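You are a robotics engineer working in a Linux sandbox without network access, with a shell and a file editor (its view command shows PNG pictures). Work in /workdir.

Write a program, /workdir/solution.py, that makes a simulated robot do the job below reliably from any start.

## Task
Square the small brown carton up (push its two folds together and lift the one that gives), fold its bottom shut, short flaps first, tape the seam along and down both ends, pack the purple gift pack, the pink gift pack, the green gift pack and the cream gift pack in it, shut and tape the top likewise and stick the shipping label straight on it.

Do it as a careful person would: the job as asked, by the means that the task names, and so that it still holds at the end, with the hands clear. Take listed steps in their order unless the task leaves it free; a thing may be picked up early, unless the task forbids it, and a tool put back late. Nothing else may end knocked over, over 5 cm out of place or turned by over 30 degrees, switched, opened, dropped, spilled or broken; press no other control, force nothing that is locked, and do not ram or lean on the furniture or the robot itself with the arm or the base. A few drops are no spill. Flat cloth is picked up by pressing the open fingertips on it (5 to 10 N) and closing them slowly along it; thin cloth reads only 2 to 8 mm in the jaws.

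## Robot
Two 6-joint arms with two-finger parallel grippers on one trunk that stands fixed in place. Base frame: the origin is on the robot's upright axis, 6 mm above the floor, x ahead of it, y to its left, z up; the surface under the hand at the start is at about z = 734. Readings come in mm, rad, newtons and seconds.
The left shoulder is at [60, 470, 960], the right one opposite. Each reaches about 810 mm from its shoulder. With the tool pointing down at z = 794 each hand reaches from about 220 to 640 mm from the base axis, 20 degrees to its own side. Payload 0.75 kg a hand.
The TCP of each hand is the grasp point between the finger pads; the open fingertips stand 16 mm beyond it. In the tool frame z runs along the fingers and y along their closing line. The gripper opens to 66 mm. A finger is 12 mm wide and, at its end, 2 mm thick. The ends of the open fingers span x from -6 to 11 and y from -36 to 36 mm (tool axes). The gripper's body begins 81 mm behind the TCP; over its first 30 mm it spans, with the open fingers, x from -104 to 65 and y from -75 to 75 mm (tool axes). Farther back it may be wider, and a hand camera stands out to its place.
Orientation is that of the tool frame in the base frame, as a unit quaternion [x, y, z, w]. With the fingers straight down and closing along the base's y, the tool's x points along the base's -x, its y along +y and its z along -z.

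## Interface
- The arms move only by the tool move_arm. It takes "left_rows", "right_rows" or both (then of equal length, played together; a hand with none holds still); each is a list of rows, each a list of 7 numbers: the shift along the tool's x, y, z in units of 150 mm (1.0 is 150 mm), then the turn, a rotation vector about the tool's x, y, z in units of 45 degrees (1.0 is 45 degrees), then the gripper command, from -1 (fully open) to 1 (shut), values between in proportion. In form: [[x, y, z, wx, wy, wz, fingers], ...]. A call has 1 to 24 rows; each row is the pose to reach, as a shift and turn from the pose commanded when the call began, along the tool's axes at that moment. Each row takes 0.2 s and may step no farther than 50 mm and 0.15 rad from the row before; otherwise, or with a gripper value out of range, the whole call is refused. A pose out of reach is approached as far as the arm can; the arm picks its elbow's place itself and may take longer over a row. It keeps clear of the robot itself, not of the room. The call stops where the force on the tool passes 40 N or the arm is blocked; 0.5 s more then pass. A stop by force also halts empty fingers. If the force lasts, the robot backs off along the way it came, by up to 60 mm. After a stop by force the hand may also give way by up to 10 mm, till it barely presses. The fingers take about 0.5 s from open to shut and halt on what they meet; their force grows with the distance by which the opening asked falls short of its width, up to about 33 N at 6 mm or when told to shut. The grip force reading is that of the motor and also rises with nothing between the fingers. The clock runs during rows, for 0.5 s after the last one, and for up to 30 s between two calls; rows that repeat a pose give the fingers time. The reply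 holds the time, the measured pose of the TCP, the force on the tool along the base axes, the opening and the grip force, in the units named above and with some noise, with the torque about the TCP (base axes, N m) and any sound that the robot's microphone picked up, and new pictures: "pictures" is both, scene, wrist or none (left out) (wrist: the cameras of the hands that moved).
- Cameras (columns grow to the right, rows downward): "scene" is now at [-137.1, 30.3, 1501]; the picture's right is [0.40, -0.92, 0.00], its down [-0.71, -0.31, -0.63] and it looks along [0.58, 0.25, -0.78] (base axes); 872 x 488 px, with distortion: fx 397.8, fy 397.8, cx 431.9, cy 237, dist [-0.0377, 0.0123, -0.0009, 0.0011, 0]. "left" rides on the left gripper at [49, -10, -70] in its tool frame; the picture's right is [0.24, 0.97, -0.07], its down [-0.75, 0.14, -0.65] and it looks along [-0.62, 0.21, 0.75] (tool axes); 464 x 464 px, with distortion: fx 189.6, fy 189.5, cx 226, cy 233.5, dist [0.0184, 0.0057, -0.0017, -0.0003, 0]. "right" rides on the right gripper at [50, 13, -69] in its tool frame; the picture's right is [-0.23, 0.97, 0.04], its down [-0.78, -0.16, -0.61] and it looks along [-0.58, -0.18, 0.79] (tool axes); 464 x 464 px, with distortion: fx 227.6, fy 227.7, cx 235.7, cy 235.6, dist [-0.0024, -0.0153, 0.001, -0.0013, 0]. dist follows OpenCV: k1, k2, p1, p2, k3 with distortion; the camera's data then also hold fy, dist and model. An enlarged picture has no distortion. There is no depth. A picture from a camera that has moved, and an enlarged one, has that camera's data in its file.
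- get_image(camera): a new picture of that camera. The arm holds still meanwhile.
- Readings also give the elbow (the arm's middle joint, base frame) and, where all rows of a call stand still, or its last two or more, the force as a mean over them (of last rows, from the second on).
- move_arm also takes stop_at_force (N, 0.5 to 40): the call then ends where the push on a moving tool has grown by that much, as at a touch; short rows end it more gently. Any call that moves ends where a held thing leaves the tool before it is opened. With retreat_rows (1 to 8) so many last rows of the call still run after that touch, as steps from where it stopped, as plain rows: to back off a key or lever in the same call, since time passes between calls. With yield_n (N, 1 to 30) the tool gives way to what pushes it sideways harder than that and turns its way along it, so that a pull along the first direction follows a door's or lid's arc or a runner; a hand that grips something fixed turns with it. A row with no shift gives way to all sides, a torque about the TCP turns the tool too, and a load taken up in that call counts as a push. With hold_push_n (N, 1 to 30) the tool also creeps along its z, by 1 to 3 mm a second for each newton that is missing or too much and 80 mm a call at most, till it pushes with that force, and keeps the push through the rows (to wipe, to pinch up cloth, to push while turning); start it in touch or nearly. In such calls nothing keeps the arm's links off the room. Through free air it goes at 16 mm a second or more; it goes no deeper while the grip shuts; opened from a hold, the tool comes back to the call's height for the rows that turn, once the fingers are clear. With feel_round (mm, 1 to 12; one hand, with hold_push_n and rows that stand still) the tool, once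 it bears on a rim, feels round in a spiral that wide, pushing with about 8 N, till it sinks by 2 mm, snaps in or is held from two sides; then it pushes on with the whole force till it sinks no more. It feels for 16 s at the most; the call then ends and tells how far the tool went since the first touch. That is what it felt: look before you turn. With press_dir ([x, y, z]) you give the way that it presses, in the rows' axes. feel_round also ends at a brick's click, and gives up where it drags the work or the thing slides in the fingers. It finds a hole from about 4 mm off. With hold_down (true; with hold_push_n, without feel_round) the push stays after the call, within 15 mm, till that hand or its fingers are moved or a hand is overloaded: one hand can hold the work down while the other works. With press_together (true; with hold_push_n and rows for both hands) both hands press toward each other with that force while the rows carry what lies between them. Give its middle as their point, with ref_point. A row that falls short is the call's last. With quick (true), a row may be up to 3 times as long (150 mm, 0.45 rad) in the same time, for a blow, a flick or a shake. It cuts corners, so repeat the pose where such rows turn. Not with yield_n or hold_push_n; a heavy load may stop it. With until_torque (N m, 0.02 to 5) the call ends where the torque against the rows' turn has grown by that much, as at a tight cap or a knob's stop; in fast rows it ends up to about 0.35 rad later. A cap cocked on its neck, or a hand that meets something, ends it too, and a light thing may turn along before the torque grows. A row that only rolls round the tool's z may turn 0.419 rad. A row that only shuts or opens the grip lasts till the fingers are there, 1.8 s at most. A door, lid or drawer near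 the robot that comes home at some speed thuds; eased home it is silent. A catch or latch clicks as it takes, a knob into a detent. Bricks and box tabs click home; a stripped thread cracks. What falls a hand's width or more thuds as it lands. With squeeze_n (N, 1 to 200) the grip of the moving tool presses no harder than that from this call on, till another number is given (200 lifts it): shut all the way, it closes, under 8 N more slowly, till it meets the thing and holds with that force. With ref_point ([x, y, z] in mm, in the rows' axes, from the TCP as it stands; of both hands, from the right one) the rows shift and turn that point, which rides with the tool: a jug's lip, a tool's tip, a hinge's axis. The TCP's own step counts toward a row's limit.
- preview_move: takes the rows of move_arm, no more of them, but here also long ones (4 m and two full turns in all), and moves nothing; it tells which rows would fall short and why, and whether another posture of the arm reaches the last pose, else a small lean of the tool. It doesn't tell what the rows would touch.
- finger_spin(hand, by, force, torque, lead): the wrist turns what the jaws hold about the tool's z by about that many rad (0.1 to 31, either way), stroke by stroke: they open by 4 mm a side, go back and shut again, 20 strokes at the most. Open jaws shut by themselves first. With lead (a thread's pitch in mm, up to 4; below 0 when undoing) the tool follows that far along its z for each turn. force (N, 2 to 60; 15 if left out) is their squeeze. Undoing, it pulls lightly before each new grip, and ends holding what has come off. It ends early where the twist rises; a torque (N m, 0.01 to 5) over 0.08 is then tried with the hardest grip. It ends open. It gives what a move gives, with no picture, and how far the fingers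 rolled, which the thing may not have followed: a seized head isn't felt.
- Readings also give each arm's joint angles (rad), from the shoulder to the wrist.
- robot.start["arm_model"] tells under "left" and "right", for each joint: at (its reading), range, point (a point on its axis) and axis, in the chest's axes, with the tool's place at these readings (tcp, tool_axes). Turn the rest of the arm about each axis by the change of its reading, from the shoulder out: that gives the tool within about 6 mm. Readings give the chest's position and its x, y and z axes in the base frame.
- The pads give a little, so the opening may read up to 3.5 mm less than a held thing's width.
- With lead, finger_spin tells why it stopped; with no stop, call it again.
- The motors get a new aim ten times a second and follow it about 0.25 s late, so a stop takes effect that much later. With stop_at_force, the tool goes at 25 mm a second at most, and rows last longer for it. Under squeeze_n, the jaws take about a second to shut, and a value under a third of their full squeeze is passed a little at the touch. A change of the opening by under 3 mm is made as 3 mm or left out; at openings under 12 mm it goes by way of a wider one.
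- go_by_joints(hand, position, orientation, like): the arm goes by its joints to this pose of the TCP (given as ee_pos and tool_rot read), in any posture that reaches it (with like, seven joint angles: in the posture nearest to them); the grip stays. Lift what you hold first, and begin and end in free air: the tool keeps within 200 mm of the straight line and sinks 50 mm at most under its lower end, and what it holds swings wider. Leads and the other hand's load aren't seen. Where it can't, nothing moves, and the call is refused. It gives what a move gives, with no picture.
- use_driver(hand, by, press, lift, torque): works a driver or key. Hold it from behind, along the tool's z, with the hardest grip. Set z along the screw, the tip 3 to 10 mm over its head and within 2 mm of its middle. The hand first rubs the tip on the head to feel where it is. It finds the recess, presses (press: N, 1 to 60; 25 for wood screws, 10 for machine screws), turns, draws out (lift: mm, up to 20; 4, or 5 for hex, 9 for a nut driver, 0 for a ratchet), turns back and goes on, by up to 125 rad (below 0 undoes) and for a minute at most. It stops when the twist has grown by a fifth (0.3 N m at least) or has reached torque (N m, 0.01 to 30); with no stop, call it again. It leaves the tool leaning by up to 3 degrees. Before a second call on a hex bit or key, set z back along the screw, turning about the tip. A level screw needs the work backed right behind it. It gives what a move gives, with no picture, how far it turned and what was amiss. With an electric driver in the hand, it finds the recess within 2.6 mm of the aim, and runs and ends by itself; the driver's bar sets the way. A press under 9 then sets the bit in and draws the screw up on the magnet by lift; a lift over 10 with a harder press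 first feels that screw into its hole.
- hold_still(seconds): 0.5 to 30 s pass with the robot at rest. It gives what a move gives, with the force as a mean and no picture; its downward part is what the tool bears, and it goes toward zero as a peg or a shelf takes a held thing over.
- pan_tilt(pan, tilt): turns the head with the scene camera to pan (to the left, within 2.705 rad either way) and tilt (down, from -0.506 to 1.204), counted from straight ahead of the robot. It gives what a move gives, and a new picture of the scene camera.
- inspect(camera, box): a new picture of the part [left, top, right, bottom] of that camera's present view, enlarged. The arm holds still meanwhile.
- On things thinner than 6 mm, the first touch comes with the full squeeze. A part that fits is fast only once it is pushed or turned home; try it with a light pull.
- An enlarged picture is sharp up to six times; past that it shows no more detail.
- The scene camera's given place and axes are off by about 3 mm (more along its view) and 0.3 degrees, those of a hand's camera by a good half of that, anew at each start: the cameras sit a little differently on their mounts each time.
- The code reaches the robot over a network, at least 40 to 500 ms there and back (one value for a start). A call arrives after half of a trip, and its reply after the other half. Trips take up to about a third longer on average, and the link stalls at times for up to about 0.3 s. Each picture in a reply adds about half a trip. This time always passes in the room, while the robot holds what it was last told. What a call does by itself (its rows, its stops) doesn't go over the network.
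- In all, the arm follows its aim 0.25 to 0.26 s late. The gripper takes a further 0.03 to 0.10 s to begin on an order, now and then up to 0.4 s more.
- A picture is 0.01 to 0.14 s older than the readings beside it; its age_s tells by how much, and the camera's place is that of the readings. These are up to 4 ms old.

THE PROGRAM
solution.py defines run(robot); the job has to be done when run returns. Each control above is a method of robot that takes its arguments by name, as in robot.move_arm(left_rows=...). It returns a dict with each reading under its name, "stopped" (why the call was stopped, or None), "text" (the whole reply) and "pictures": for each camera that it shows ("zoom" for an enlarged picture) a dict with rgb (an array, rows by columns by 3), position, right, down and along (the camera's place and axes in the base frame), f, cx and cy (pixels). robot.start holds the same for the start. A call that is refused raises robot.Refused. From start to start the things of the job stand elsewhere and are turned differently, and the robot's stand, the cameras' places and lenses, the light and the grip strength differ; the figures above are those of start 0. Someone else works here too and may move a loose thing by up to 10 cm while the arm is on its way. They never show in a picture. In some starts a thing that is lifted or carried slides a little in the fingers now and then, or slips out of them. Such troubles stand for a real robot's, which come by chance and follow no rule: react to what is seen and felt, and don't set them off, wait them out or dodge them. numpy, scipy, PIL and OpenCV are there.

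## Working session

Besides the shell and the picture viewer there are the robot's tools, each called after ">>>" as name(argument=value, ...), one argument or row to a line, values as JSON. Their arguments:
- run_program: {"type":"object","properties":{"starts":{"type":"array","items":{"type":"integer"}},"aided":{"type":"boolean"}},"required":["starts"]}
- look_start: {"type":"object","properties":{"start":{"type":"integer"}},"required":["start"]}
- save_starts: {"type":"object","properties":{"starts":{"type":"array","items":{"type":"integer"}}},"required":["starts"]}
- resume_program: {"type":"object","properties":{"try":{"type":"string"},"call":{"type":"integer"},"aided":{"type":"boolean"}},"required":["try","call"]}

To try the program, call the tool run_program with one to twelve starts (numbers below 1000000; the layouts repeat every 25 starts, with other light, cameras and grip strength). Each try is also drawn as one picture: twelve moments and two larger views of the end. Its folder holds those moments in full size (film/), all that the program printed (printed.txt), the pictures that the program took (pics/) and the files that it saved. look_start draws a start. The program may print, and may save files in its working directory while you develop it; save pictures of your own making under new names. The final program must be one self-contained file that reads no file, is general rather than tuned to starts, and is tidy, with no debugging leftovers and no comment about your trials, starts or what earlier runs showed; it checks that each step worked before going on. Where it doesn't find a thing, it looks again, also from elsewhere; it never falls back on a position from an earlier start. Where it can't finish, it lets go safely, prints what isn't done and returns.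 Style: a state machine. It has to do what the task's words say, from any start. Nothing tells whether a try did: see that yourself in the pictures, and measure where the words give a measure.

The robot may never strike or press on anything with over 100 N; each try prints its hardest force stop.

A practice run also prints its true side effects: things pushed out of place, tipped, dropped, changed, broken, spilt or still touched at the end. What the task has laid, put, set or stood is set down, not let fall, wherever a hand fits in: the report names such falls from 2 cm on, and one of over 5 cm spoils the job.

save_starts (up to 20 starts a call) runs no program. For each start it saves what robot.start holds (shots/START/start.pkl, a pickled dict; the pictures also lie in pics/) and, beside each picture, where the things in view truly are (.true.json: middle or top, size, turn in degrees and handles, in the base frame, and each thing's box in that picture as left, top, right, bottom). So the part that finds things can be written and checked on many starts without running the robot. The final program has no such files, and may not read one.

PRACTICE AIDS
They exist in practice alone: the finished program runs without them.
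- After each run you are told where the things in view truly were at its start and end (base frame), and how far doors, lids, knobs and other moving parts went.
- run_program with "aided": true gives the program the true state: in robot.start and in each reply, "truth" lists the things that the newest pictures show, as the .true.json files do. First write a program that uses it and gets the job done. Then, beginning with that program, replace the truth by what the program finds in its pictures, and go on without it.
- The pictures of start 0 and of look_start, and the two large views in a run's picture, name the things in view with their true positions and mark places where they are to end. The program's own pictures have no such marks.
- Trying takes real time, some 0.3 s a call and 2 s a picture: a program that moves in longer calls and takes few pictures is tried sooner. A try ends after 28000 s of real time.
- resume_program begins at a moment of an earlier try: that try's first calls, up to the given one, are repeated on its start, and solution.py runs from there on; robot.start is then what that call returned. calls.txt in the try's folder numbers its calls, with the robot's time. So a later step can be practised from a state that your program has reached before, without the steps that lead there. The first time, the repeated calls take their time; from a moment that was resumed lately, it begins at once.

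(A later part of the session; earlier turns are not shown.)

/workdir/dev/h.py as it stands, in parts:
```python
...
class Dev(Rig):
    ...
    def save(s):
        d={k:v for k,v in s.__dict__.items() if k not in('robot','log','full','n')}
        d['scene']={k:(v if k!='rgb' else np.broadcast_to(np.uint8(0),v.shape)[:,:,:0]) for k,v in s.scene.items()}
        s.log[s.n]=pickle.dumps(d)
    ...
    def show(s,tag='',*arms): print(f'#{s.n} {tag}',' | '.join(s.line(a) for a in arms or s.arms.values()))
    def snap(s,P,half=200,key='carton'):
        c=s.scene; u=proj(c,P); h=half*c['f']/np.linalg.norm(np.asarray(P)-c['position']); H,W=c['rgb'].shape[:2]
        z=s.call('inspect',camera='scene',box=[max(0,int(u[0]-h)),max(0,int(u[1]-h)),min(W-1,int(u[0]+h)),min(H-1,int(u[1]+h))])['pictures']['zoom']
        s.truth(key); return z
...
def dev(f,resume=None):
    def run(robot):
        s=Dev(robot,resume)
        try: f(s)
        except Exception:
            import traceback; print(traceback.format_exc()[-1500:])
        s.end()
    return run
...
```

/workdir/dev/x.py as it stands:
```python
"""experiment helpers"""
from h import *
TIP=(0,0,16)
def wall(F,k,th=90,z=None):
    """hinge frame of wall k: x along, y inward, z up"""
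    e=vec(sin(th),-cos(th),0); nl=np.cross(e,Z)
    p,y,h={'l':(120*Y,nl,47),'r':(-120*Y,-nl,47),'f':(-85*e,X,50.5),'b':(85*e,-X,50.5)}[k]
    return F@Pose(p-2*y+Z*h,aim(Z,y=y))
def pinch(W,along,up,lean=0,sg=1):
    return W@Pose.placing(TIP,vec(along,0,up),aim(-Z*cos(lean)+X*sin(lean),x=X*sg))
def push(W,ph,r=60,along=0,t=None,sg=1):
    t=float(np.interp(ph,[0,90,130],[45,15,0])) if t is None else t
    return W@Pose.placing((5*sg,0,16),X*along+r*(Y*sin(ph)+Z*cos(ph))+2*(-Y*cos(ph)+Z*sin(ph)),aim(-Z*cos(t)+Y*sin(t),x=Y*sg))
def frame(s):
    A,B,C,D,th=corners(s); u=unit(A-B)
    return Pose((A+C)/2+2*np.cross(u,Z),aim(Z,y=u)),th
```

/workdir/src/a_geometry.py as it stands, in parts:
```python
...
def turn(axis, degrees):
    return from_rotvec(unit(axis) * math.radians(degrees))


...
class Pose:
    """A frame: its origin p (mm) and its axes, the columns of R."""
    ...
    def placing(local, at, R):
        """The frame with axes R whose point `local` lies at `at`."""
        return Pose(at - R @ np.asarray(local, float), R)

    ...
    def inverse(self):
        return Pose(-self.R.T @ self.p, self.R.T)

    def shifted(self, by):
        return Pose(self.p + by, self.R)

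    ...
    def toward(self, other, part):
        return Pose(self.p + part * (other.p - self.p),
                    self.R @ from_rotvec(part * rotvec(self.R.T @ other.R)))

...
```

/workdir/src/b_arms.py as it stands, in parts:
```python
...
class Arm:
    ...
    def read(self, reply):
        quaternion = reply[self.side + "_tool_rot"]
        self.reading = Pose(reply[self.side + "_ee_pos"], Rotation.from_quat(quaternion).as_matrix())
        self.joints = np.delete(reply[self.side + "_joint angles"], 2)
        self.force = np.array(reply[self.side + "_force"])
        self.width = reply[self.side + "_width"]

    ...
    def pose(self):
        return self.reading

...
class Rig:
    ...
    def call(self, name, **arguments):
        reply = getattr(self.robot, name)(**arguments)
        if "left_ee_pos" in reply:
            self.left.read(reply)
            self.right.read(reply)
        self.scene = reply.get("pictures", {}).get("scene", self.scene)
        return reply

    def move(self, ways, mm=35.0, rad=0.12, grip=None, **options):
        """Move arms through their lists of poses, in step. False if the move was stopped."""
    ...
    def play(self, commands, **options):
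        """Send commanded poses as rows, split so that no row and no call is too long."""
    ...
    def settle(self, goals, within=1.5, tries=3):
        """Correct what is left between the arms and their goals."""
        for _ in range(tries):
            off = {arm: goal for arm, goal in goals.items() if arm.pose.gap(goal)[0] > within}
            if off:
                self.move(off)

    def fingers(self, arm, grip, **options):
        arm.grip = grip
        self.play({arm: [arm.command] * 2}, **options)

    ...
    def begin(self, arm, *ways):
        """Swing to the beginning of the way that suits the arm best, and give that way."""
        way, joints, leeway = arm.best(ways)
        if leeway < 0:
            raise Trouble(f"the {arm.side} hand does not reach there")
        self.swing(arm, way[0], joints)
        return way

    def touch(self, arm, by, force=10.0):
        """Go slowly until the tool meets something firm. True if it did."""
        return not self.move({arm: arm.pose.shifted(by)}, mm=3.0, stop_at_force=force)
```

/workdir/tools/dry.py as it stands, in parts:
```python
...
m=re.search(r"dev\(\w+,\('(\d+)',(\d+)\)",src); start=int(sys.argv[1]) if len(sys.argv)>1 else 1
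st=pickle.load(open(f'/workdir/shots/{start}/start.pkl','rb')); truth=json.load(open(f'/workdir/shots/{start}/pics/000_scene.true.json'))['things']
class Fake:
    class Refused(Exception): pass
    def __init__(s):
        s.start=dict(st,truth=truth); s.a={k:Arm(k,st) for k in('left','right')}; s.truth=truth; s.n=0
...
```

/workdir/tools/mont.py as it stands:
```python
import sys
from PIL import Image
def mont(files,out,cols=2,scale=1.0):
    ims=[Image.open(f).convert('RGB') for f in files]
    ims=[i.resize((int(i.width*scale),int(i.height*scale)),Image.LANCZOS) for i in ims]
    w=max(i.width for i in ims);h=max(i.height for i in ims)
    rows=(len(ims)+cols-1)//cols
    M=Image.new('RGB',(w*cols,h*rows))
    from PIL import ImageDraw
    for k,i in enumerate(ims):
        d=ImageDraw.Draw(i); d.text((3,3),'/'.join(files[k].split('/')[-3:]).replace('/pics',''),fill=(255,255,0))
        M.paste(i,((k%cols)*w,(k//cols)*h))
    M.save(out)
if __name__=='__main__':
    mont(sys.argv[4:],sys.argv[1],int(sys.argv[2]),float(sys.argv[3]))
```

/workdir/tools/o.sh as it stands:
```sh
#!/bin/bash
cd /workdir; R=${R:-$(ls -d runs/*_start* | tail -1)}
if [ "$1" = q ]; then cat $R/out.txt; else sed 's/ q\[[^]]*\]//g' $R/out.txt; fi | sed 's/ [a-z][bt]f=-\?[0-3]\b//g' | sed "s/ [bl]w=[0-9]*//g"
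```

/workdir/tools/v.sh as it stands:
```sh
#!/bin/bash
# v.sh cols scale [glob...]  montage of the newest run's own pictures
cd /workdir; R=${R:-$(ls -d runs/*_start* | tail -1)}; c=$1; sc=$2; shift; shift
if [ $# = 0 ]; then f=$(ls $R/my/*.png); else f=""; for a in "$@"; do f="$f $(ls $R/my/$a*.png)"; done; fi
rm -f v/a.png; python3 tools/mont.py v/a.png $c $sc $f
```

```bash
cd /workdir
cat >> dev/x.py <<'E'
def many(w): return {a:[x[a] for x in w] for a in w[0]}
def opening(s):
    L,R=s.left,s.right
    t=s.T['small brown carton']; c=vec(*t['centre']); c[2]-=1.5; u=-turn(Z,t['yaw'])@X; v=np.cross(u,Z); s.m['z']=c[2]
    c=c-v*35; A=c+120*u; B=c-120*u; C=B-170*u
    def PL(p,t): return Pose.placing((-6,0,16),p,aim(-Z*cos(t)-u*sin(t),x=-u))
    def PR(p,t): return Pose.placing((0,-34,16),p,aim(-Z*cos(t)+u*sin(t),y=u))
    pl=A+u*30; pr=C-u*20
    s.move({L:[PL(pl+Z*120,20),PL(pl+Z*15,20)],R:[PR(pr+Z*120,17),PR(pr+Z*15,17)]})
    s.touch(L,-Z*30); s.touch(R,-Z*30)
    zl=(L.pose@(-6,0,16))[2]; zr=(R.pose@(0,-34,16))[2]
    pl[2]=zl+1.5; pr[2]=zr+1.5
    s.move({L:[PL(pl,20),PL(pl-u*18,20)],R:[PR(pr,17),PR(pr+u*20,17)]},mm=5)
    for k in range(9):
        s.play({L:[L.command.shifted(-u*3)],R:[R.command.shifted(u*3+Z*(8 if k<2 else 0))]})
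        if (L.force-R.force)@u>44: break
    l0,r0=L.command,R.command
    def at(th):
        k=min(1,th/30)
        return {L:l0.shifted(u*14*k), R:r0.shifted(170*(u*(1-cos(th))+Z*(sin(th)-sin(3)))-u*12*k)}
    s.play(many([at(t) for t in (5,8,11,15,20,25,30)])); s.snap(B+Z*60)
    pl=L.pose@(-6,0,16); pl[2]=zl+3
    e=lambda th:-u*cos(th)+Z*sin(th)
    s.move(many([{L:PL(pl,20+(th-30)*.15),R:PR(B+r*e(th)-u*2,t)} for th,r,t in((40,160,17),(50,155,20),(60,150,27),(70,140,35),(80,130,43),(90,125,48))]),mm=15); s.show(); s.snap(B+Z*60)
    def fork(d,sl,lean):
        z=u*cos(sl)-Z*sin(sl)
        return Pose.placing(TIP,A-z*d,aim(z*cos(lean)+v*sin(lean),y=u*sin(sl)+Z*cos(sl)))
    s.move({R:[fork(300,29,0),fork(355,22,20)]},mm=12); s.show(); s.snap(B+Z*60)
    s.move({L:L.pose.shifted(Z*150+u*60)}); s.fingers(R,SHUT); s.show('',R); s.snap(B+Z*60)
    z=u*cos(22)-Z*sin(22); K=Pose(A-z*205+v*35,aim(-v,y=z)); G=K.inverse()@R.pose
    mid=A-u*205+v*35; K1=Pose(mid+Z*200,aim(-v,y=u)); K2=Pose(mid+Z*200,aim(Z,y=u))
    s.move({R:[K1@G,K2@G]},mm=15); s.show('',R); s.snap(mid+Z*200,250)
    s.move({R:K2.shifted(-Z*65)@G},mm=8); s.snap(mid+Z*140,250); s.fingers(R,OPEN); s.move({R:R.pose.shifted(-u*90+Z*30)},mm=10); s.snap(mid+Z*140,250)
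def square(s,M):
    L,R=s.left,s.right
    F0,th=frame(s); F=Pose(M)
    def two(F,t,up): return {L:pinch(wall(F,'l',t),5,30+up),R:pinch(wall(F,'r',t),5,30+up,sg=-1)}
    s.move({R:R.pose.shifted(Z*120)})
    for a in (L,R): s.begin(a,[two(F0,th,80)[a],two(F,130,0)[a]])
    s.move(two(F0,th,70),grip=-.3); s.settle(two(F0,th,70)); s.move(two(F0,th,0),mm=15); s.move(two(F0,th,0),grip=SHUT); s.fingers(R,SHUT); s.show()
    s.move(many([two(F0,th,12),two(F0.toward(F,.5),60,12),two(F,95,12),two(F,130,12),two(F,110,12),two(F,90,12)]),mm=15)
    s.move(two(F,90,-3),mm=5); s.snap(M)
    s.move(two(F,90,0),grip=0); s.move(two(F,90,80)); s.snap(M)
def shorts(s,deep=160):
    L,R=s.left,s.right
    F,th=frame(s); W={L:wall(F,'l',th),R:wall(F,'r',th)}
    at=lambda a,r=62,up=0:{k:push(W[k],a,r).shifted(Z*up) for k in W}
    for k in W: s.begin(k,[at(-40,up=80)[k],at(0)[k],at(90)[k],at(deep)[k]])
    s.move(many([at(-40),at(-10)]),grip=OPEN)
    s.move(many([at(a) for a in (0,15,30)]),mm=8); s.snap(F.p)
    s.move(many([at(a) for a in (45,60,75,90)]),mm=8); s.show(); s.snap(F.p)
    s.move(many([at(a) for a in np.linspace(100,deep,5)]),mm=8); s.show(); s.snap(F.p)
    s.move(many([at(120),at(90),at(60),at(45,up=80)])); s.snap(F.p)
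E
cat > solution.py <<'E'
import sys; sys.path.insert(0,'/workdir/dev')
from x import *
def f(s):
    s.call('pan_tilt',pan=0,tilt=0.9)
    opening(s); square(s,vec(420,20,s.m['z']+137)); shorts(s)
run=dev(f)
E
V=1 python3 tools/dry.py | cut -c1-200
```

```text
Traceback (most recent call last):
  File "/workdir/dev/h.py", line 55, in run
    try: f(s)
         ~^^^
  File "solution.py", line 5, in f
    opening(s); square(s,vec(420,20,s.m['z']+137)); shorts(s)
                                                    ~~~~~~^^^
  File "/workdir/dev/x.py", line 64, in shorts
    for k in W: s.begin(k,[at(-40,up=80)[k],at(0)[k],at(90)[k],at(deep)[k]])
                ~~~~~~~^^^^^^^^^^^^^^^^^^^^^^^^^^^^^^^^^^^^^^^^^^^^^^^^^^^^^
  File "/workdir/src/b_arms.py", line 182, in begin
    raise Trouble(f"the {arm.side} hand does not reach there")
h.Trouble: the left hand does not reach there


#17  l p[359,187,725] e[0,0,0] F[0,0,0] w66.0 q[31,37,115,59,32,59] | r p[328,-42,894] e[0,0,0] F[0,0,0] w66.0 q[49,18,114,78,23,-10]
#19  l p[359,187,725] e[0,0,0] F[0,0,0] w66.0 q[31,37,115,59,32,59] | r p[300,-156,869] e[0,0,0] F[0,0,0] w66.0 q[46,16,150,165,55,-94]
#22  r p[300,-156,869] e[0,0,0] F[0,0,0] w3 q[46,16,150,165,55,-94]
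#24  r p[336,-185,978] e[0,0,0] F[0,0,0] w3 q[22,0,136,97,56,48]
#40  l p[394,95,844] e[0,0,0] F[0,0,0] w3 q[48,36,79,0,64,-49] | r p[352,-144,843] e[0,0,0] F[0,0,0] w3 q[48,25,98,0,55,145]
Traceback (most recent call last):
  File "/workdir/dev/h.py", line 55, in run
    try: f(s)
         ~^^^
  File "solution.py", line 5, in f
    opening(s); square(s,vec(420,20,s.m['z']+137)); shorts(s)
                                                    ~~~~~~^^^
  File "/workdir/dev/x.py", line 64, in shorts
    for k in W: s.begin(k,[at(-40,up=80)[k],at(0)[k],at(90)[k],at(deep)[k]])
                ~~~~~~~^^^^^^^^^^^^^^^^^^^^^^^^^^^^^^^^^^^^^^^^^^^^^^^^^^^^^
  File "/workdir/src/b_arms.py", line 182, in begin
    raise Trouble(f"the {arm.side} hand does not reach there")
h.Trouble: the left hand does not reach there
```

```bash
cd /workdir && python3 - <<'E'
t=open('dev/x.py').read()
t=t.replace("def frame(s):\n","def frame(s):\n    if type(s.robot).__name__=='Fake': return s.m['F']\n")
t=t.replace("s.snap(mid+Z*140,250)\ndef square","s.snap(mid+Z*140,250); s.m['F']=K2.shifted(-Z*63),29\ndef square")
t=t.replace("s.move(two(F,90,80)); s.snap(M)","s.move(two(F,90,80)); s.m['F']=F,90; s.snap(M)")
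open('dev/x.py','w').write(t)
E
V=1 python3 tools/dry.py | cut -c1-200 | grep -v '^#[12]'
```

```text
dry ok
#40  l p[384,99,962] e[0,0,0] F[0,0,0] w3 q[49,29,68,0,84,-21] | r p[346,-147,979] e[0,0,0] F[0,0,0] w3 q[48,14,87,0,77,118]
#53  l p[420,87,932] e[0,0,0] F[0,0,0] w66.0 q[43,29,74,12,68,129] | r p[420,-47,932] e[0,0,0] F[0,0,0] w66.0 q[46,35,63,11,71,133]
#55  l p[423,125,888] e[0,0,0] F[0,0,0] w66.0 q[44,32,76,0,70,133] | r p[423,-85,889] e[0,0,0] F[0,0,0] w66.0 q[47,38,65,0,75,137]
```

>>> run_program(
  starts=[1],
  aided=true,
)

```text
start 1: the program ran to its end; ended at 91 s after 55 calls; force stops 0; side effects: none; picture: runs/026_start1/film.png
truly, at the start (base frame, mm): small brown carton middle [378.0, 60.0, 737.0], turned -99.0 degrees; purple gift pack middle [364.0, 347.0, 752.0], turned -127.0 degrees; small brown carton inside top [334.0, 67.0, 824.0], turned -99.0 degrees; pink gift pack middle [479.0, 327.0, 752.0], turned -82.0 degrees; green gift pack middle [597.0, 325.0, 752.0], turned -115.0 degrees; cream gift pack middle [710.0, 328.0, 752.0], turned -96.0 degrees; shipping label middle [672.0, -265.0, 811.0], turned -93.0 degrees; small brown carton back wall middle [352.0, -108.0, 747.0], turned to 178.0 degrees (shut 90.0, open 0.0); small brown carton back bottom flap middle [260.0, -94.0, 747.0], turned to 0.0 degrees (shut 90.0, open 0.0); small brown carton back top flap middle [445.0, -122.0, 747.0], turned to 0.0 degrees (shut 90.0, open 0.0); small brown carton left wall middle [383.0, 95.0, 744.0], turned to 2.0 degrees (shut 90.0, open 0.0); small brown carton front bottom flap middle [285.0, 74.0, 737.0], turned to 0.0 degrees (shut 90.0, open 0.0); small brown carton front top flap middle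 [471.0, 46.0, 737.0], turned to 0.0 degrees (shut 90.0, open 0.0); small brown carton left bottom flap middle [294.0, 108.0, 744.0], turned to 0.0 degrees (shut 90.0, open 0.0); small brown carton left top flap middle [472.0, 81.0, 744.0], turned to 0.0 degrees (shut 90.0, open 0.0); red tape gun middle [443.0, -438.0, 765.0], turned 4.0 degrees
truly, at the end (base frame, mm): small brown carton middle [296.0, -48.0, 872.0], turned 8.0 degrees; purple gift pack middle [364.0, 347.0, 752.0], turned -127.0 degrees; small brown carton inside top [285.0, 38.0, 918.0], turned 8.0 degrees; pink gift pack middle [479.0, 327.0, 752.0], turned -82.0 degrees; green gift pack middle [597.0, 325.0, 752.0], turned -115.0 degrees; cream gift pack middle [710.0, 328.0, 752.0], turned -96.0 degrees; shipping label middle [672.0, -265.0, 811.0], turned -93.0 degrees; small brown carton left bottom flap middle [245.0, -11.0, 962.0], turned to -7.5 degrees (shut 90.0, open 0.0); small brown carton front bottom flap middle [296.0, -49.0, 966.0], turned to -0.3 degrees (shut 90.0, open 0.0); small brown carton right bottom flap middle [489.0, 11.0, 962.0], turned to -2.9 degrees (shut 90.0, open 0.0); small brown carton back bottom flap middle [439.0, 47.0, 967.0], turned to -1.2 degrees (shut 90.0, open 0.0); small brown carton left wall middle [248.0, -14.0, 873.0], turned to 24.8 degrees (shut 90.0, open 0.0); small brown carton right wall middle [488.0, 14.0, 873.0], turned to 24.8 degrees (shut 90.0, open 0.0); small brown carton back wall middle [439.0, 47.0, 873.0], turned to 155.2 degrees (shut 90.0, open 0.0); small brown carton left top flap middle [248.0, -13.0, 783.0], turned to 0.3 degrees (shut 90.0, open 0.0); small brown carton right top flap middle [488.0, 15.0, 783.0],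 turned to -0.2 degrees (shut 90.0, open 0.0)
truly, parts that move: small brown carton back wall turns from 90 (shut) to 0 (open) degrees: 178 at the start, 87.9 to 178 on the way, 155.2 at the end; small brown carton back bottom flap turns from 90 (shut) to 0 (open) degrees: 0 at the start, -5.9 to 1.6 on the way, -1.2 at the end; small brown carton back top flap turns from 90 (shut) to 0 (open) degrees: 0 at the start, 0 to 0.7 on the way, 0.7 at the end; small brown carton left wall turns from 90 (shut) to 0 (open) degrees: 2 at the start, 2 to 92.1 on the way, 24.8 at the end; small brown carton front bottom flap turns from 90 (shut) to 0 (open) degrees: 0 at the start, -1.5 to 0.9 on the way, -0.3 at the end; small brown carton front top flap turns from 90 (shut) to 0 (open) degrees: 0 at the start, -0.6 to 0.5 on the way, 0.4 at the end; small brown carton left bottom flap turns from 90 (shut) to 0 (open) degrees: 0 at the start, -26.5 to 2.4 on the way, -7.5 at the end; small brown carton left top flap turns from 90 (shut) to 0 (open) degrees: 0 at the start, 0 to 0.6 on the way, 0.3 at the end
```

```bash
cd /workdir && tools/o.sh ; tools/v.sh 5 0.35 '*zoom'
```

```text
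#13 TRUTH [ [377,58,738] yaw -96.0 tilt 0]
#14  l p[370,199,749] e[7,2,3] F[1,6,-1] w65.9 | r p[330,-45,903] e[3,-3,9] F[-5,-13,12] w66.2
#15 TRUTH [ [382,63,739] yaw -96.0 tilt 1] rw=92
#16  l p[369,196,749] e[5,-1,3] F[0,1,2] w65.9 | r p[303,-152,873] e[2,4,5] F[2,2,2] w65.9
#17 TRUTH [ [378,61,738] yaw -96.0 tilt 0] rw=49
#19  r p[302,-153,873] e[2,3,5] F[1,1,1] w7.8
#20 TRUTH [ [388,104,778] yaw -98.0 tilt 19] rw=2
#21  r p[339,-186,974] e[-2,-1,-2] F[-4,-1,-1] w7.8
#22 TRUTH [ [357,95,913] yaw -96.0 tilt 90] rw=2
#24 TRUTH [ [362,99,872] yaw -97.0 tilt 90] rw=2
#27 TRUTH [ [376,98,872] yaw -105.0 tilt 90] rw=18
#37  l p[415,134,957] e[0,4,-21] F[2,1,-3] w0.0 | r p[348,-110,958] e[-1,-4,-20] F[-3,-2,-4] w2.6
#41 TRUTH [ [256,-51,883] yaw -47.0 tilt 94] rw=60
#44 TRUTH [ [267,-41,882] yaw -42.0 tilt 94] rw=48
#49 TRUTH [ [288,-51,872] yaw -20.0 tilt 90] rw=33
#50  l p[268,0,935] e[-1,4,-7] F[-4,6,-1] w65.9 | r p[436,-63,934] e[0,-3,-7] F[-7,-8,-2] w65.5
#51 TRUTH [ [308,-66,873] yaw 7.0 tilt 91] rw=19
#52  l p[264,25,906] e[-4,-8,8] F[-1,-3,16] w65.9 | r p[455,-94,924] e[11,2,25] F[13,6,24] w65.5
#53 TRUTH [ [313,-68,872] yaw 14.0 tilt 90] lbf=-26 rbf=-18 rw=14
#55 TRUTH [ [295,-39,876] yaw 8.0 tilt 93] lbf=-8 rw=25
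```

View /workdir/v/a.png

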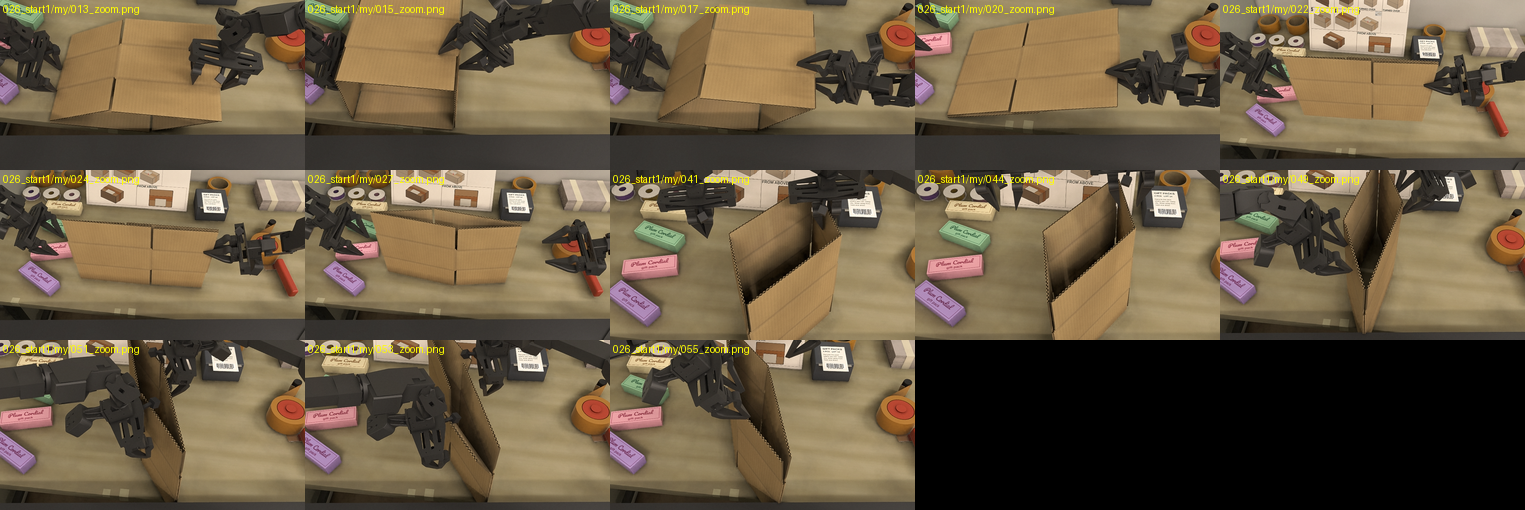

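```bash
cd /workdir && sed -n '28,38p' runs/026_start1/full.txt | cut -c1-190; ls runs/026_start1/film; python3 - <<'E'
from PIL import Image
import glob
f=sorted(glob.glob('/workdir/runs/026_start1/film/*'))[5:9]
ims=[Image.open(x) for x in f]; print(ims[0].size)
W,H=ims[0].size
o=Image.new('RGB',(1600,400))
for i,im in enumerate(ims): o.paste(im.crop((W*.28,H*.1,W*.68,H*.1+W*.4)).resize((400,400),Image.LANCZOS),(400*i,0))
o.save('/workdir/v/a.png')
E
```

```text
#26 t=44.0 move_arm r p[322,-271,945] e[-14,-84,38] F[5,2,-4] w65.9 q[3,1,144,88,68,37]
#27 t=None inspect
#28 t=46.1 move_arm r p[321,-272,1067] e[-1,2,118] F[1,2,-3] w65.9 q[3,-18,134,78,72,67]
#29 t=48.6 go_by_joints l p[416,135,1038] e[33,-121,127] F[-7,6,-4] w65.9 q[43,28,54,0,99,-43]
#30 t=51.1 go_by_joints r p[349,-110,1039] e[27,163,-36] F[-6,-7,-4] w65.9 q[51,21,65,0,94,138]
#31 t=52.6 move_arm l p[416,134,1027] e[0,0,-18] F[4,-4,1] w42.9 q[43,28,56,0,97,-44] r p[349,-109,1031] e[0,0,-14] F[1,0,3] w42.9 q[51,21,66,0,93,138]
#32 t=53.7 move_arm l p[416,132,1030] e[3,-2,-15] F[1,-2,-2] w42.9 q[44,28,55,0,97,-43] r p[349,-109,1031] e[0,-1,-1] F[-3,-4,-3] w42.9 q[51,21,66,0,93,138]
#33 t=54.7 move_arm l p[415,132,1035] e[1,0,-19] F[7,-7,2] w42.9 q[44,28,56,0,97,-43] r p[349,-108,1031] e[0,0,-15] F[0,0,-3] w42.9 q[51,21,66,0,93,138]
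#34 t=55.7 move_arm l p[415,134,1035] e[2,-2,-21] F[5,-4,2] w42.9 q[43,28,56,0,97,-44] r p[351,-108,1033] e[2,1,-17] F[-2,-1,-3] w42.9 q[51,21,66,0,93,138]
#35 t=57.4 move_arm l p[416,135,959] e[3,-3,-96] F[0,-1,4] w42.9 q[43,28,69,0,83,-43] r p[349,-111,957] e[-1,-2,-97] F[1,1,4] w42.9 q[51,23,79,0,80,138]
#36 t=59.0 move_arm l p[415,134,957] e[0,0,-4] F[2,0,-1] w0.0 q[43,28,69,0,83,-43] r p[348,-110,958] e[-2,-1,0] F[-3,-2,-5] w2.6 q[51,23,78,0,80,138]
00_0s.png
01_1s.png
02_13s.png
03_20s.png
04_28s.png
05_44s.png
06_51s.png
07_66s.png
08_72s.png
09_78s.png
10_90s.png
11_91s.png
(640, 400)
```

View /workdir/v/a.png

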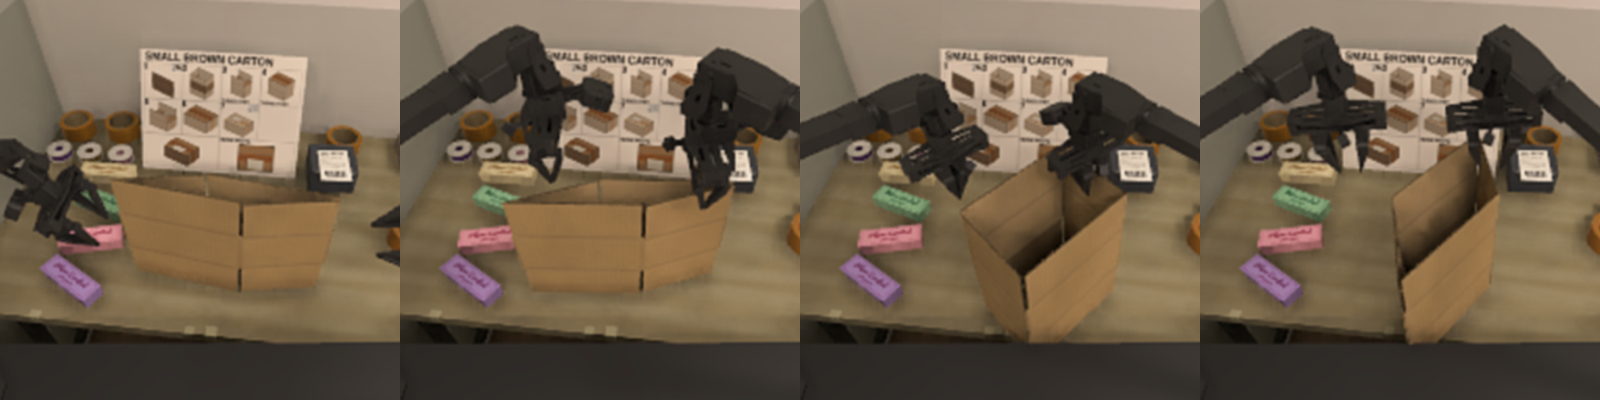

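```bash
cd /workdir && python3 - <<'E'
t=open('dev/x.py').read()
t=t.replace("L.pose.shifted(Z*150+u*60)","[L.pose.shifted(Z*100+u*40),L.pose.shifted(Z*330+u*120)]")
t=t.replace("s.move(two(F0,th,70),grip=-.3); s.settle(two(F0,th,70));","s.snap(M); F0,th=frame(s); s.move(two(F0,th,70),grip=-.1);")
t=t.replace("t),5,30+up)","t),-12,30+up)").replace("t),5,30+up,sg","t),-12,30+up,sg")
t=t.replace("(90,125,48))","(90,125,48),(97,125,48))")
open('dev/x.py','w').write(t)
E
python3 tools/dry.py
```

```text
dry ok
```

>>> run_program(
  starts=[1],
  aided=true,
)

```text
start 1: the program ran to its end; ended at 91 s after 53 calls; force stops 0; side effects: none; picture: runs/027_start1/film.png
truly, at the start (base frame, mm): small brown carton middle [378.0, 60.0, 737.0], turned -99.0 degrees; purple gift pack middle [364.0, 347.0, 752.0], turned -127.0 degrees; small brown carton inside top [334.0, 67.0, 824.0], turned -99.0 degrees; pink gift pack middle [479.0, 327.0, 752.0], turned -82.0 degrees; green gift pack middle [597.0, 325.0, 752.0], turned -115.0 degrees; cream gift pack middle [710.0, 328.0, 752.0], turned -96.0 degrees; shipping label middle [672.0, -265.0, 811.0], turned -93.0 degrees; small brown carton back wall middle [352.0, -108.0, 747.0], turned to 178.0 degrees (shut 90.0, open 0.0); small brown carton back bottom flap middle [260.0, -94.0, 747.0], turned to 0.0 degrees (shut 90.0, open 0.0); small brown carton back top flap middle [445.0, -122.0, 747.0], turned to 0.0 degrees (shut 90.0, open 0.0); small brown carton left wall middle [383.0, 95.0, 744.0], turned to 2.0 degrees (shut 90.0, open 0.0); small brown carton front bottom flap middle [285.0, 74.0, 737.0], turned to 0.0 degrees (shut 90.0, open 0.0); small brown carton front top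 flap middle [471.0, 46.0, 737.0], turned to 0.0 degrees (shut 90.0, open 0.0); small brown carton left bottom flap middle [294.0, 108.0, 744.0], turned to 0.0 degrees (shut 90.0, open 0.0); small brown carton left top flap middle [472.0, 81.0, 744.0], turned to 0.0 degrees (shut 90.0, open 0.0); red tape gun middle [443.0, -438.0, 765.0], turned 4.0 degrees
truly, at the end (base frame, mm): small brown carton middle [327.0, 6.0, 872.0], turned -22.0 degrees; purple gift pack middle [364.0, 347.0, 752.0], turned -127.0 degrees; small brown carton inside top [359.0, 86.0, 917.0], turned -22.0 degrees; pink gift pack middle [479.0, 327.0, 752.0], turned -82.0 degrees; green gift pack middle [597.0, 325.0, 752.0], turned -115.0 degrees; cream gift pack middle [710.0, 328.0, 752.0], turned -96.0 degrees; shipping label middle [672.0, -265.0, 811.0], turned -93.0 degrees; small brown carton back bottom flap middle [481.0, 102.0, 965.0], turned to -14.6 degrees (shut 90.0, open 0.0); small brown carton left bottom flap middle [289.0, 96.0, 962.0], turned to -0.6 degrees (shut 90.0, open 0.0); small brown carton front bottom flap middle [327.0, 6.0, 966.0], turned to -0.1 degrees (shut 90.0, open 0.0); small brown carton right bottom flap middle [513.0, 2.0, 962.0], turned to 1.3 degrees (shut 90.0, open 0.0); small brown carton back wall middle [477.0, 92.0, 872.0], turned to 128.7 degrees (shut 90.0, open 0.0); small brown carton left wall middle [290.0, 96.0, 872.0], turned to 51.3 degrees (shut 90.0, open 0.0); small brown carton right wall middle [514.0, 2.0, 872.0], turned to 51.3 degrees (shut 90.0, open 0.0); small brown carton right top flap middle [513.0, 1.0, 782.0], turned to 0.0 degrees (shut 90.0, open 0.0); small brown carton back top flap middle [476.0, 91.0,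 778.0], turned to 0.5 degrees (shut 90.0, open 0.0)
truly, parts that move: small brown carton back wall turns from 90 (shut) to 0 (open) degrees: 178 at the start, 58.2 to 178 on the way, 128.7 at the end; small brown carton back bottom flap turns from 90 (shut) to 0 (open) degrees: 0 at the start, -35.6 to 1.3 on the way, -14.6 at the end; small brown carton back top flap turns from 90 (shut) to 0 (open) degrees: 0 at the start, -9.9 to 1.2 on the way, 0.5 at the end; small brown carton left wall turns from 90 (shut) to 0 (open) degrees: 2 at the start, 2 to 121.8 on the way, 51.3 at the end; small brown carton front bottom flap turns from 90 (shut) to 0 (open) degrees: 0 at the start, -5.9 to 0.5 on the way, -0.1 at the end; small brown carton front top flap turns from 90 (shut) to 0 (open) degrees: 0 at the start, -0.5 to 0.3 on the way, -0.5 at the end; small brown carton left bottom flap turns from 90 (shut) to 0 (open) degrees: 0 at the start, -4.6 to 1.5 on the way, -0.6 at the end; small brown carton left top flap turns from 90 (shut) to 0 (open) degrees: 0 at the start, 0 to 0.1 on the way, 0.1 at the end
```

```bash
cd /workdir && tools/o.sh | tail -n +9; tools/v.sh 4 0.42 '0[3-9]*zoom'
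```

```text
#22 TRUTH [ [355,95,912] yaw -96.0 tilt 90] rw=2
#24 TRUTH [ [364,99,872] yaw -97.0 tilt 89] rw=2
#27 TRUTH [ [385,95,872] yaw -109.0 tilt 90] rw=20
#31 TRUTH [ [385,95,872] yaw -109.0 tilt 90] rw=20
#35  l p[430,109,957] e[-1,-5,-24] F[8,-10,1] w2.2 | r p[346,-90,959] e[-2,4,-14] F[5,9,3] w2.2
#39 TRUTH [ [327,11,880] yaw -88.0 tilt 93] rw=90
#42 TRUTH [ [319,17,872] yaw -85.0 tilt 90] rw=83
#47 TRUTH [ [318,-17,872] yaw -36.0 tilt 90] rw=54
#48  l p[392,86,926] e[-1,5,-6] F[-5,6,0] w65.9 | r p[420,-54,935] e[2,-1,4] F[-7,-9,7] w65.9
#49 TRUTH [ [318,-21,872] yaw -15.0 tilt 90] rw=34
#50  l p[406,118,904] e[8,-1,16] F[6,1,18] w65.9 | r p[420,-79,919] e[0,12,30] F[1,7,31] w65.9
#51 TRUTH [ [315,-31,872] yaw -13.0 tilt 90] bbf=-36 btf=-10 rw=30
#53 TRUTH [ [327,6,872] yaw -22.0 tilt 90] bbf=-15 rw=51
```

View /workdir/v/a.png

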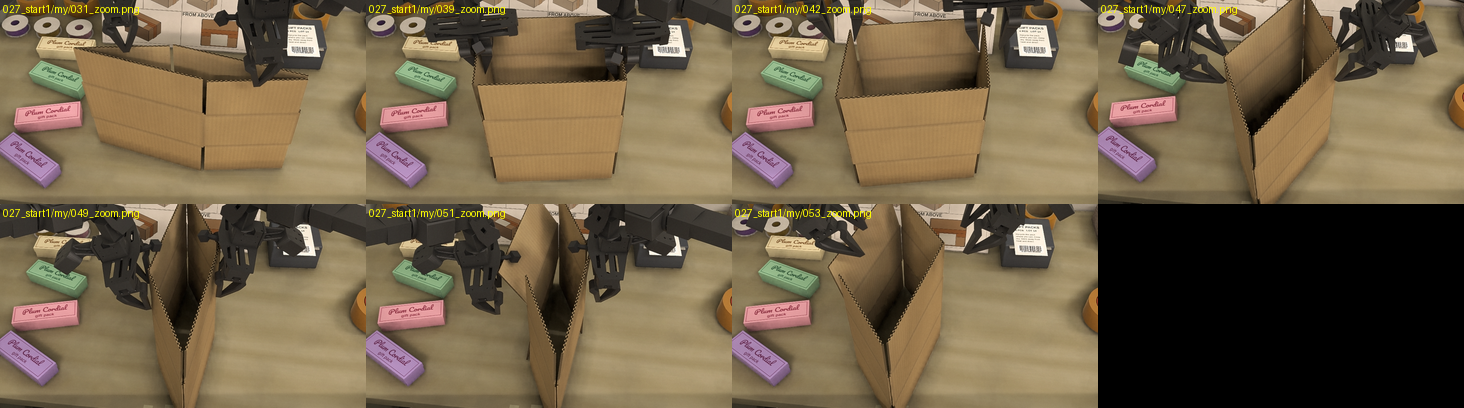

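```bash
cd /workdir
cat >> dev/x.py <<'E'
def folding(W,ph,w,along,sg,t,r=52):
    """outer finger's tip on the flap; w opening; t lean of the tool (+ = with the flap)"""
    Rm=aim(-Z*cos(t)-Y*sin(t),x=X*sg)
    return W@Pose.placing((0,sg*w/2,16),X*along+r*(Y*sin(ph)+Z*cos(ph))+2*Y+2*(-Y*cos(ph)+Z*sin(ph)),Rm)
def glide(s,a,way,**k):
    """way: (pose,width) pairs"""
    for p,w in way: 
        if not s.move({a:p},grip=1-w/33,**k): return False
    return True
def fold(s,a,W,along,sg,deep,r0=30):
    P=lambda ph,w,t,r:(folding(W,ph,max(w,4),along,sg,t,r),w)
    glide(s,a,[P(15,0,15,r0)],mm=6,rad=.05); s.snap(W.p)
    glide(s,a,[P(20,12,10,r0+3),P(26,24,3,r0+8),P(33,36,-5,r0+14),P(42,44,-12,52)],mm=6,rad=.05); s.snap(W.p)
    s.move({a:[P(ph,44,-12,55)[0] for ph in (55,70,85,90)]},mm=8); s.show('',a); s.snap(W.p)
    if deep>90:
        s.move({a:[P(ph,44,np.interp(ph,[90,140],[-12,3]),55)[0] for ph in np.linspace(100,deep,5)]},mm=8); s.show('',a); s.snap(W.p)
        s.move({a:[P(120,44,0,55)[0],P(90,44,-10,50)[0]]})
    s.move({a:[P(50,44,-15,60)[0],P(10,44,-15,120)[0]]}); s.snap(W.p)
E
cat > solution.py <<'E'
import sys; sys.path.insert(0,'/workdir/dev')
from x import *
def f(s):
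    L,R=s.left,s.right
    F=Pose((420,20,872)); s.m['F']=F,90
    fold(s,R,wall(F,'r'),-12,-1,160); F1,th=frame(s)
    g=pinch(wall(F1,'f',th),70,32,-20,sg=-1)
    s.move({R:s.begin(R,[g.shifted(Z*80),g])},mm=20); s.fingers(R,SHUT); s.show('',R)
    fold(s,L,wall(F,'l'),-12,1,160)
run=dev(f,('027',39))
E
V=1 python3 tools/dry.py
```

```text
dry ok
#47  r p[406,-26,932] e[0,0,0] F[0,0,0] w44.0 q[49,39,56,8,76,48]
#49  r p[411,-57,894] e[0,0,0] F[0,0,0] w44.0 q[50,43,55,-2,82,51]
#56  r p[332,-55,961] e[0,0,0] F[0,0,0] w3 q[52,19,86,14,61,136]
#64  l p[430,66,932] e[0,0,0] F[0,0,0] w44.0 q[44,36,62,9,75,43]
#66  l p[435,98,894] e[0,0,0] F[0,0,0] w44.0 q[46,40,62,-2,79,46]
```

>>> resume_program(
  try="027_start1",
  call=39,
  aided=true,
)

```text
start 1: the program ran to its end; ended at 112 s after 31 calls; force stops 1, the hardest at 48 N; side effects: order carton front bottom is still touched; order carton right bottom is still touched; picture: runs/028_start1/film.png
truly, at the start (base frame, mm): small brown carton middle [378.0, 60.0, 737.0], turned -99.0 degrees; purple gift pack middle [364.0, 347.0, 752.0], turned -127.0 degrees; small brown carton inside top [334.0, 67.0, 824.0], turned -99.0 degrees; pink gift pack middle [479.0, 327.0, 752.0], turned -82.0 degrees; green gift pack middle [597.0, 325.0, 752.0], turned -115.0 degrees; cream gift pack middle [710.0, 328.0, 752.0], turned -96.0 degrees; shipping label middle [672.0, -265.0, 811.0], turned -93.0 degrees; small brown carton back wall middle [352.0, -108.0, 747.0], turned to 178.0 degrees (shut 90.0, open 0.0); small brown carton back bottom flap middle [260.0, -94.0, 747.0], turned to 0.0 degrees (shut 90.0, open 0.0); small brown carton back top flap middle [445.0, -122.0, 747.0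], turned to 0.0 degrees (shut 90.0, open 0.0); small brown carton left wall middle [383.0, 95.0, 744.0], turned to 2.0 degrees (shut 90.0, open 0.0); small brown carton front bottom flap middle [285.0, 74.0, 737.0], turned to 0.0 degrees (shut 90.0, open 0.0); small brown carton front top flap middle [471.0, 46.0, 737.0], turned to 0.0 degrees (shut 90.0, open 0.0); small brown carton left bottom flap middle [294.0, 108.0, 744.0], turned to 0.0 degrees (shut 90.0, open 0.0); small brown carton left top flap middle [472.0, 81.0, 744.0], turned to 0.0 degrees (shut 90.0, open 0.0); red tape gun middle [443.0, -438.0, 765.0], turned 4.0 degrees
truly, at the end (base frame, mm): small brown carton middle [362.0, 39.0, 877.0], turned -71.0 degrees; purple gift pack middle [364.0, 347.0, 752.0], turned -127.0 degrees; pink gift pack middle [479.0, 327.0, 752.0], turned -82.0 degrees; green gift pack middle [597.0, 325.0, 752.0], turned -115.0 degrees; cream gift pack middle [710.0, 328.0, 752.0], turned -96.0 degrees; shipping label middle [672.0, -265.0, 811.0], turned -93.0 degrees; small brown carton front bottom flap middle [365.0, 41.0, 970.0], turned to -0.8 degrees (shut 90.0, open 0.0); small brown carton left bottom flap middle [406.0, 122.0, 963.0], turned to 1.4 degrees (shut 90.0, open 0.0); small brown carton right bottom flap middle [484.0, -105.0, 966.0], turned to 3.3 degrees (shut 90.0, open 0.0); small brown carton back bottom flap middle [526.0, -24.0, 967.0], turned to -1.4 degrees (shut 90.0, open 0.0); small brown carton right wall middle [481.0, -109.0, 876.0], turned to 48.0 degrees (shut 90.0, open 0.0); small brown carton back wall middle [522.0, -26.0, 873.0], turned to 132.0 degrees (shut 90.0, open 0.0); small brown carton left wall middle [404.0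, 122.0, 873.0], turned to 48.0 degrees (shut 90.0, open 0.0); small brown carton front top flap middle [360.0, 37.0, 783.0], turned to 1.0 degrees (shut 90.0, open 0.0); small brown carton right top flap middle [477.0, -112.0, 786.0], turned to -1.5 degrees (shut 90.0, open 0.0); small brown carton back top flap middle [516.0, -29.0, 779.0], turned to 4.5 degrees (shut 90.0, open 0.0)
truly, parts that move: small brown carton back wall turns from 90 (shut) to 0 (open) degrees: 178 at the start, 58.2 to 178 on the way, 132 at the end; small brown carton back bottom flap turns from 90 (shut) to 0 (open) degrees: 0 at the start, -4.6 to 1.3 on the way, -1.4 at the end; small brown carton back top flap turns from 90 (shut) to 0 (open) degrees: 0 at the start, 0 to 5.7 on the way, 4.5 at the end; small brown carton left wall turns from 90 (shut) to 0 (open) degrees: 2 at the start, 2 to 121.8 on the way, 48 at the end; small brown carton front bottom flap turns from 90 (shut) to 0 (open) degrees: 0 at the start, -3 to 0.5 on the way, -0.8 at the end; small brown carton front top flap turns from 90 (shut) to 0 (open) degrees: 0 at the start, -0.7 to 4.1 on the way, 1 at the end; small brown carton left bottom flap turns from 90 (shut) to 0 (open) degrees: 0 at the start, -7.7 to 9.1 on the way, 1.4 at the end; small brown carton left top flap turns from 90 (shut) to 0 (open) degrees: 0 at the start, -1.8 to 0.1 on the way, -1.4 at the end
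```

```bash
cd /workdir && tools/o.sh; tools/v.sh 5 0.35 '*zoom'
```

```text
#41 TRUTH [ [327,14,880] yaw -88.0 tilt 93] rbf=16 rw=89
#46 TRUTH [ [336,35,883] yaw -87.0 tilt 93] rbf=15 rw=83
#47  r p[426,-47,953] e[27,-27,21] F[5,-18,27] w46.6
#48 TRUTH [ [348,65,873] yaw -85.0 tilt 91] bbf=-5 rbf=18 rtf=-4 rw=69
#49   !! ['stopped in row 12 (right hand): the force on the tool passed its limit at 48 N (the readings are from after the stop); the commanded pose is now the measured one']
#49  r p[420,-47,932] e[0,0,0] F[1,1,3] w55.5
#50 TRUTH [ [349,57,872] yaw -84.0 tilt 90] rbf=8 rw=74
#53 TRUTH [ [368,40,875] yaw -74.0 tilt 90] rbf=6 rw=75
#56  r p[389,-29,958] e[2,1,-14] F[1,0,0] w2.6
#58 TRUTH [ [368,37,878] yaw -71.0 tilt 91] lbf=9 rbf=4 rw=64
#63 TRUTH [ [365,40,878] yaw -72.0 tilt 91] rbf=4 rw=42
#64  l p[436,66,944] e[7,2,12] F[2,0,5] w44.0
#65 TRUTH [ [362,38,877] yaw -71.0 tilt 93] rbf=4 rw=32
#66  l p[443,92,928] e[8,-6,34] F[13,-12,26] w44.0
#67 TRUTH [ [360,36,875] yaw -70.0 tilt 93] ftf=4 lbf=-8 rw=35
#70 TRUTH [ [362,39,877] yaw -71.0 tilt 92] rw=48
```

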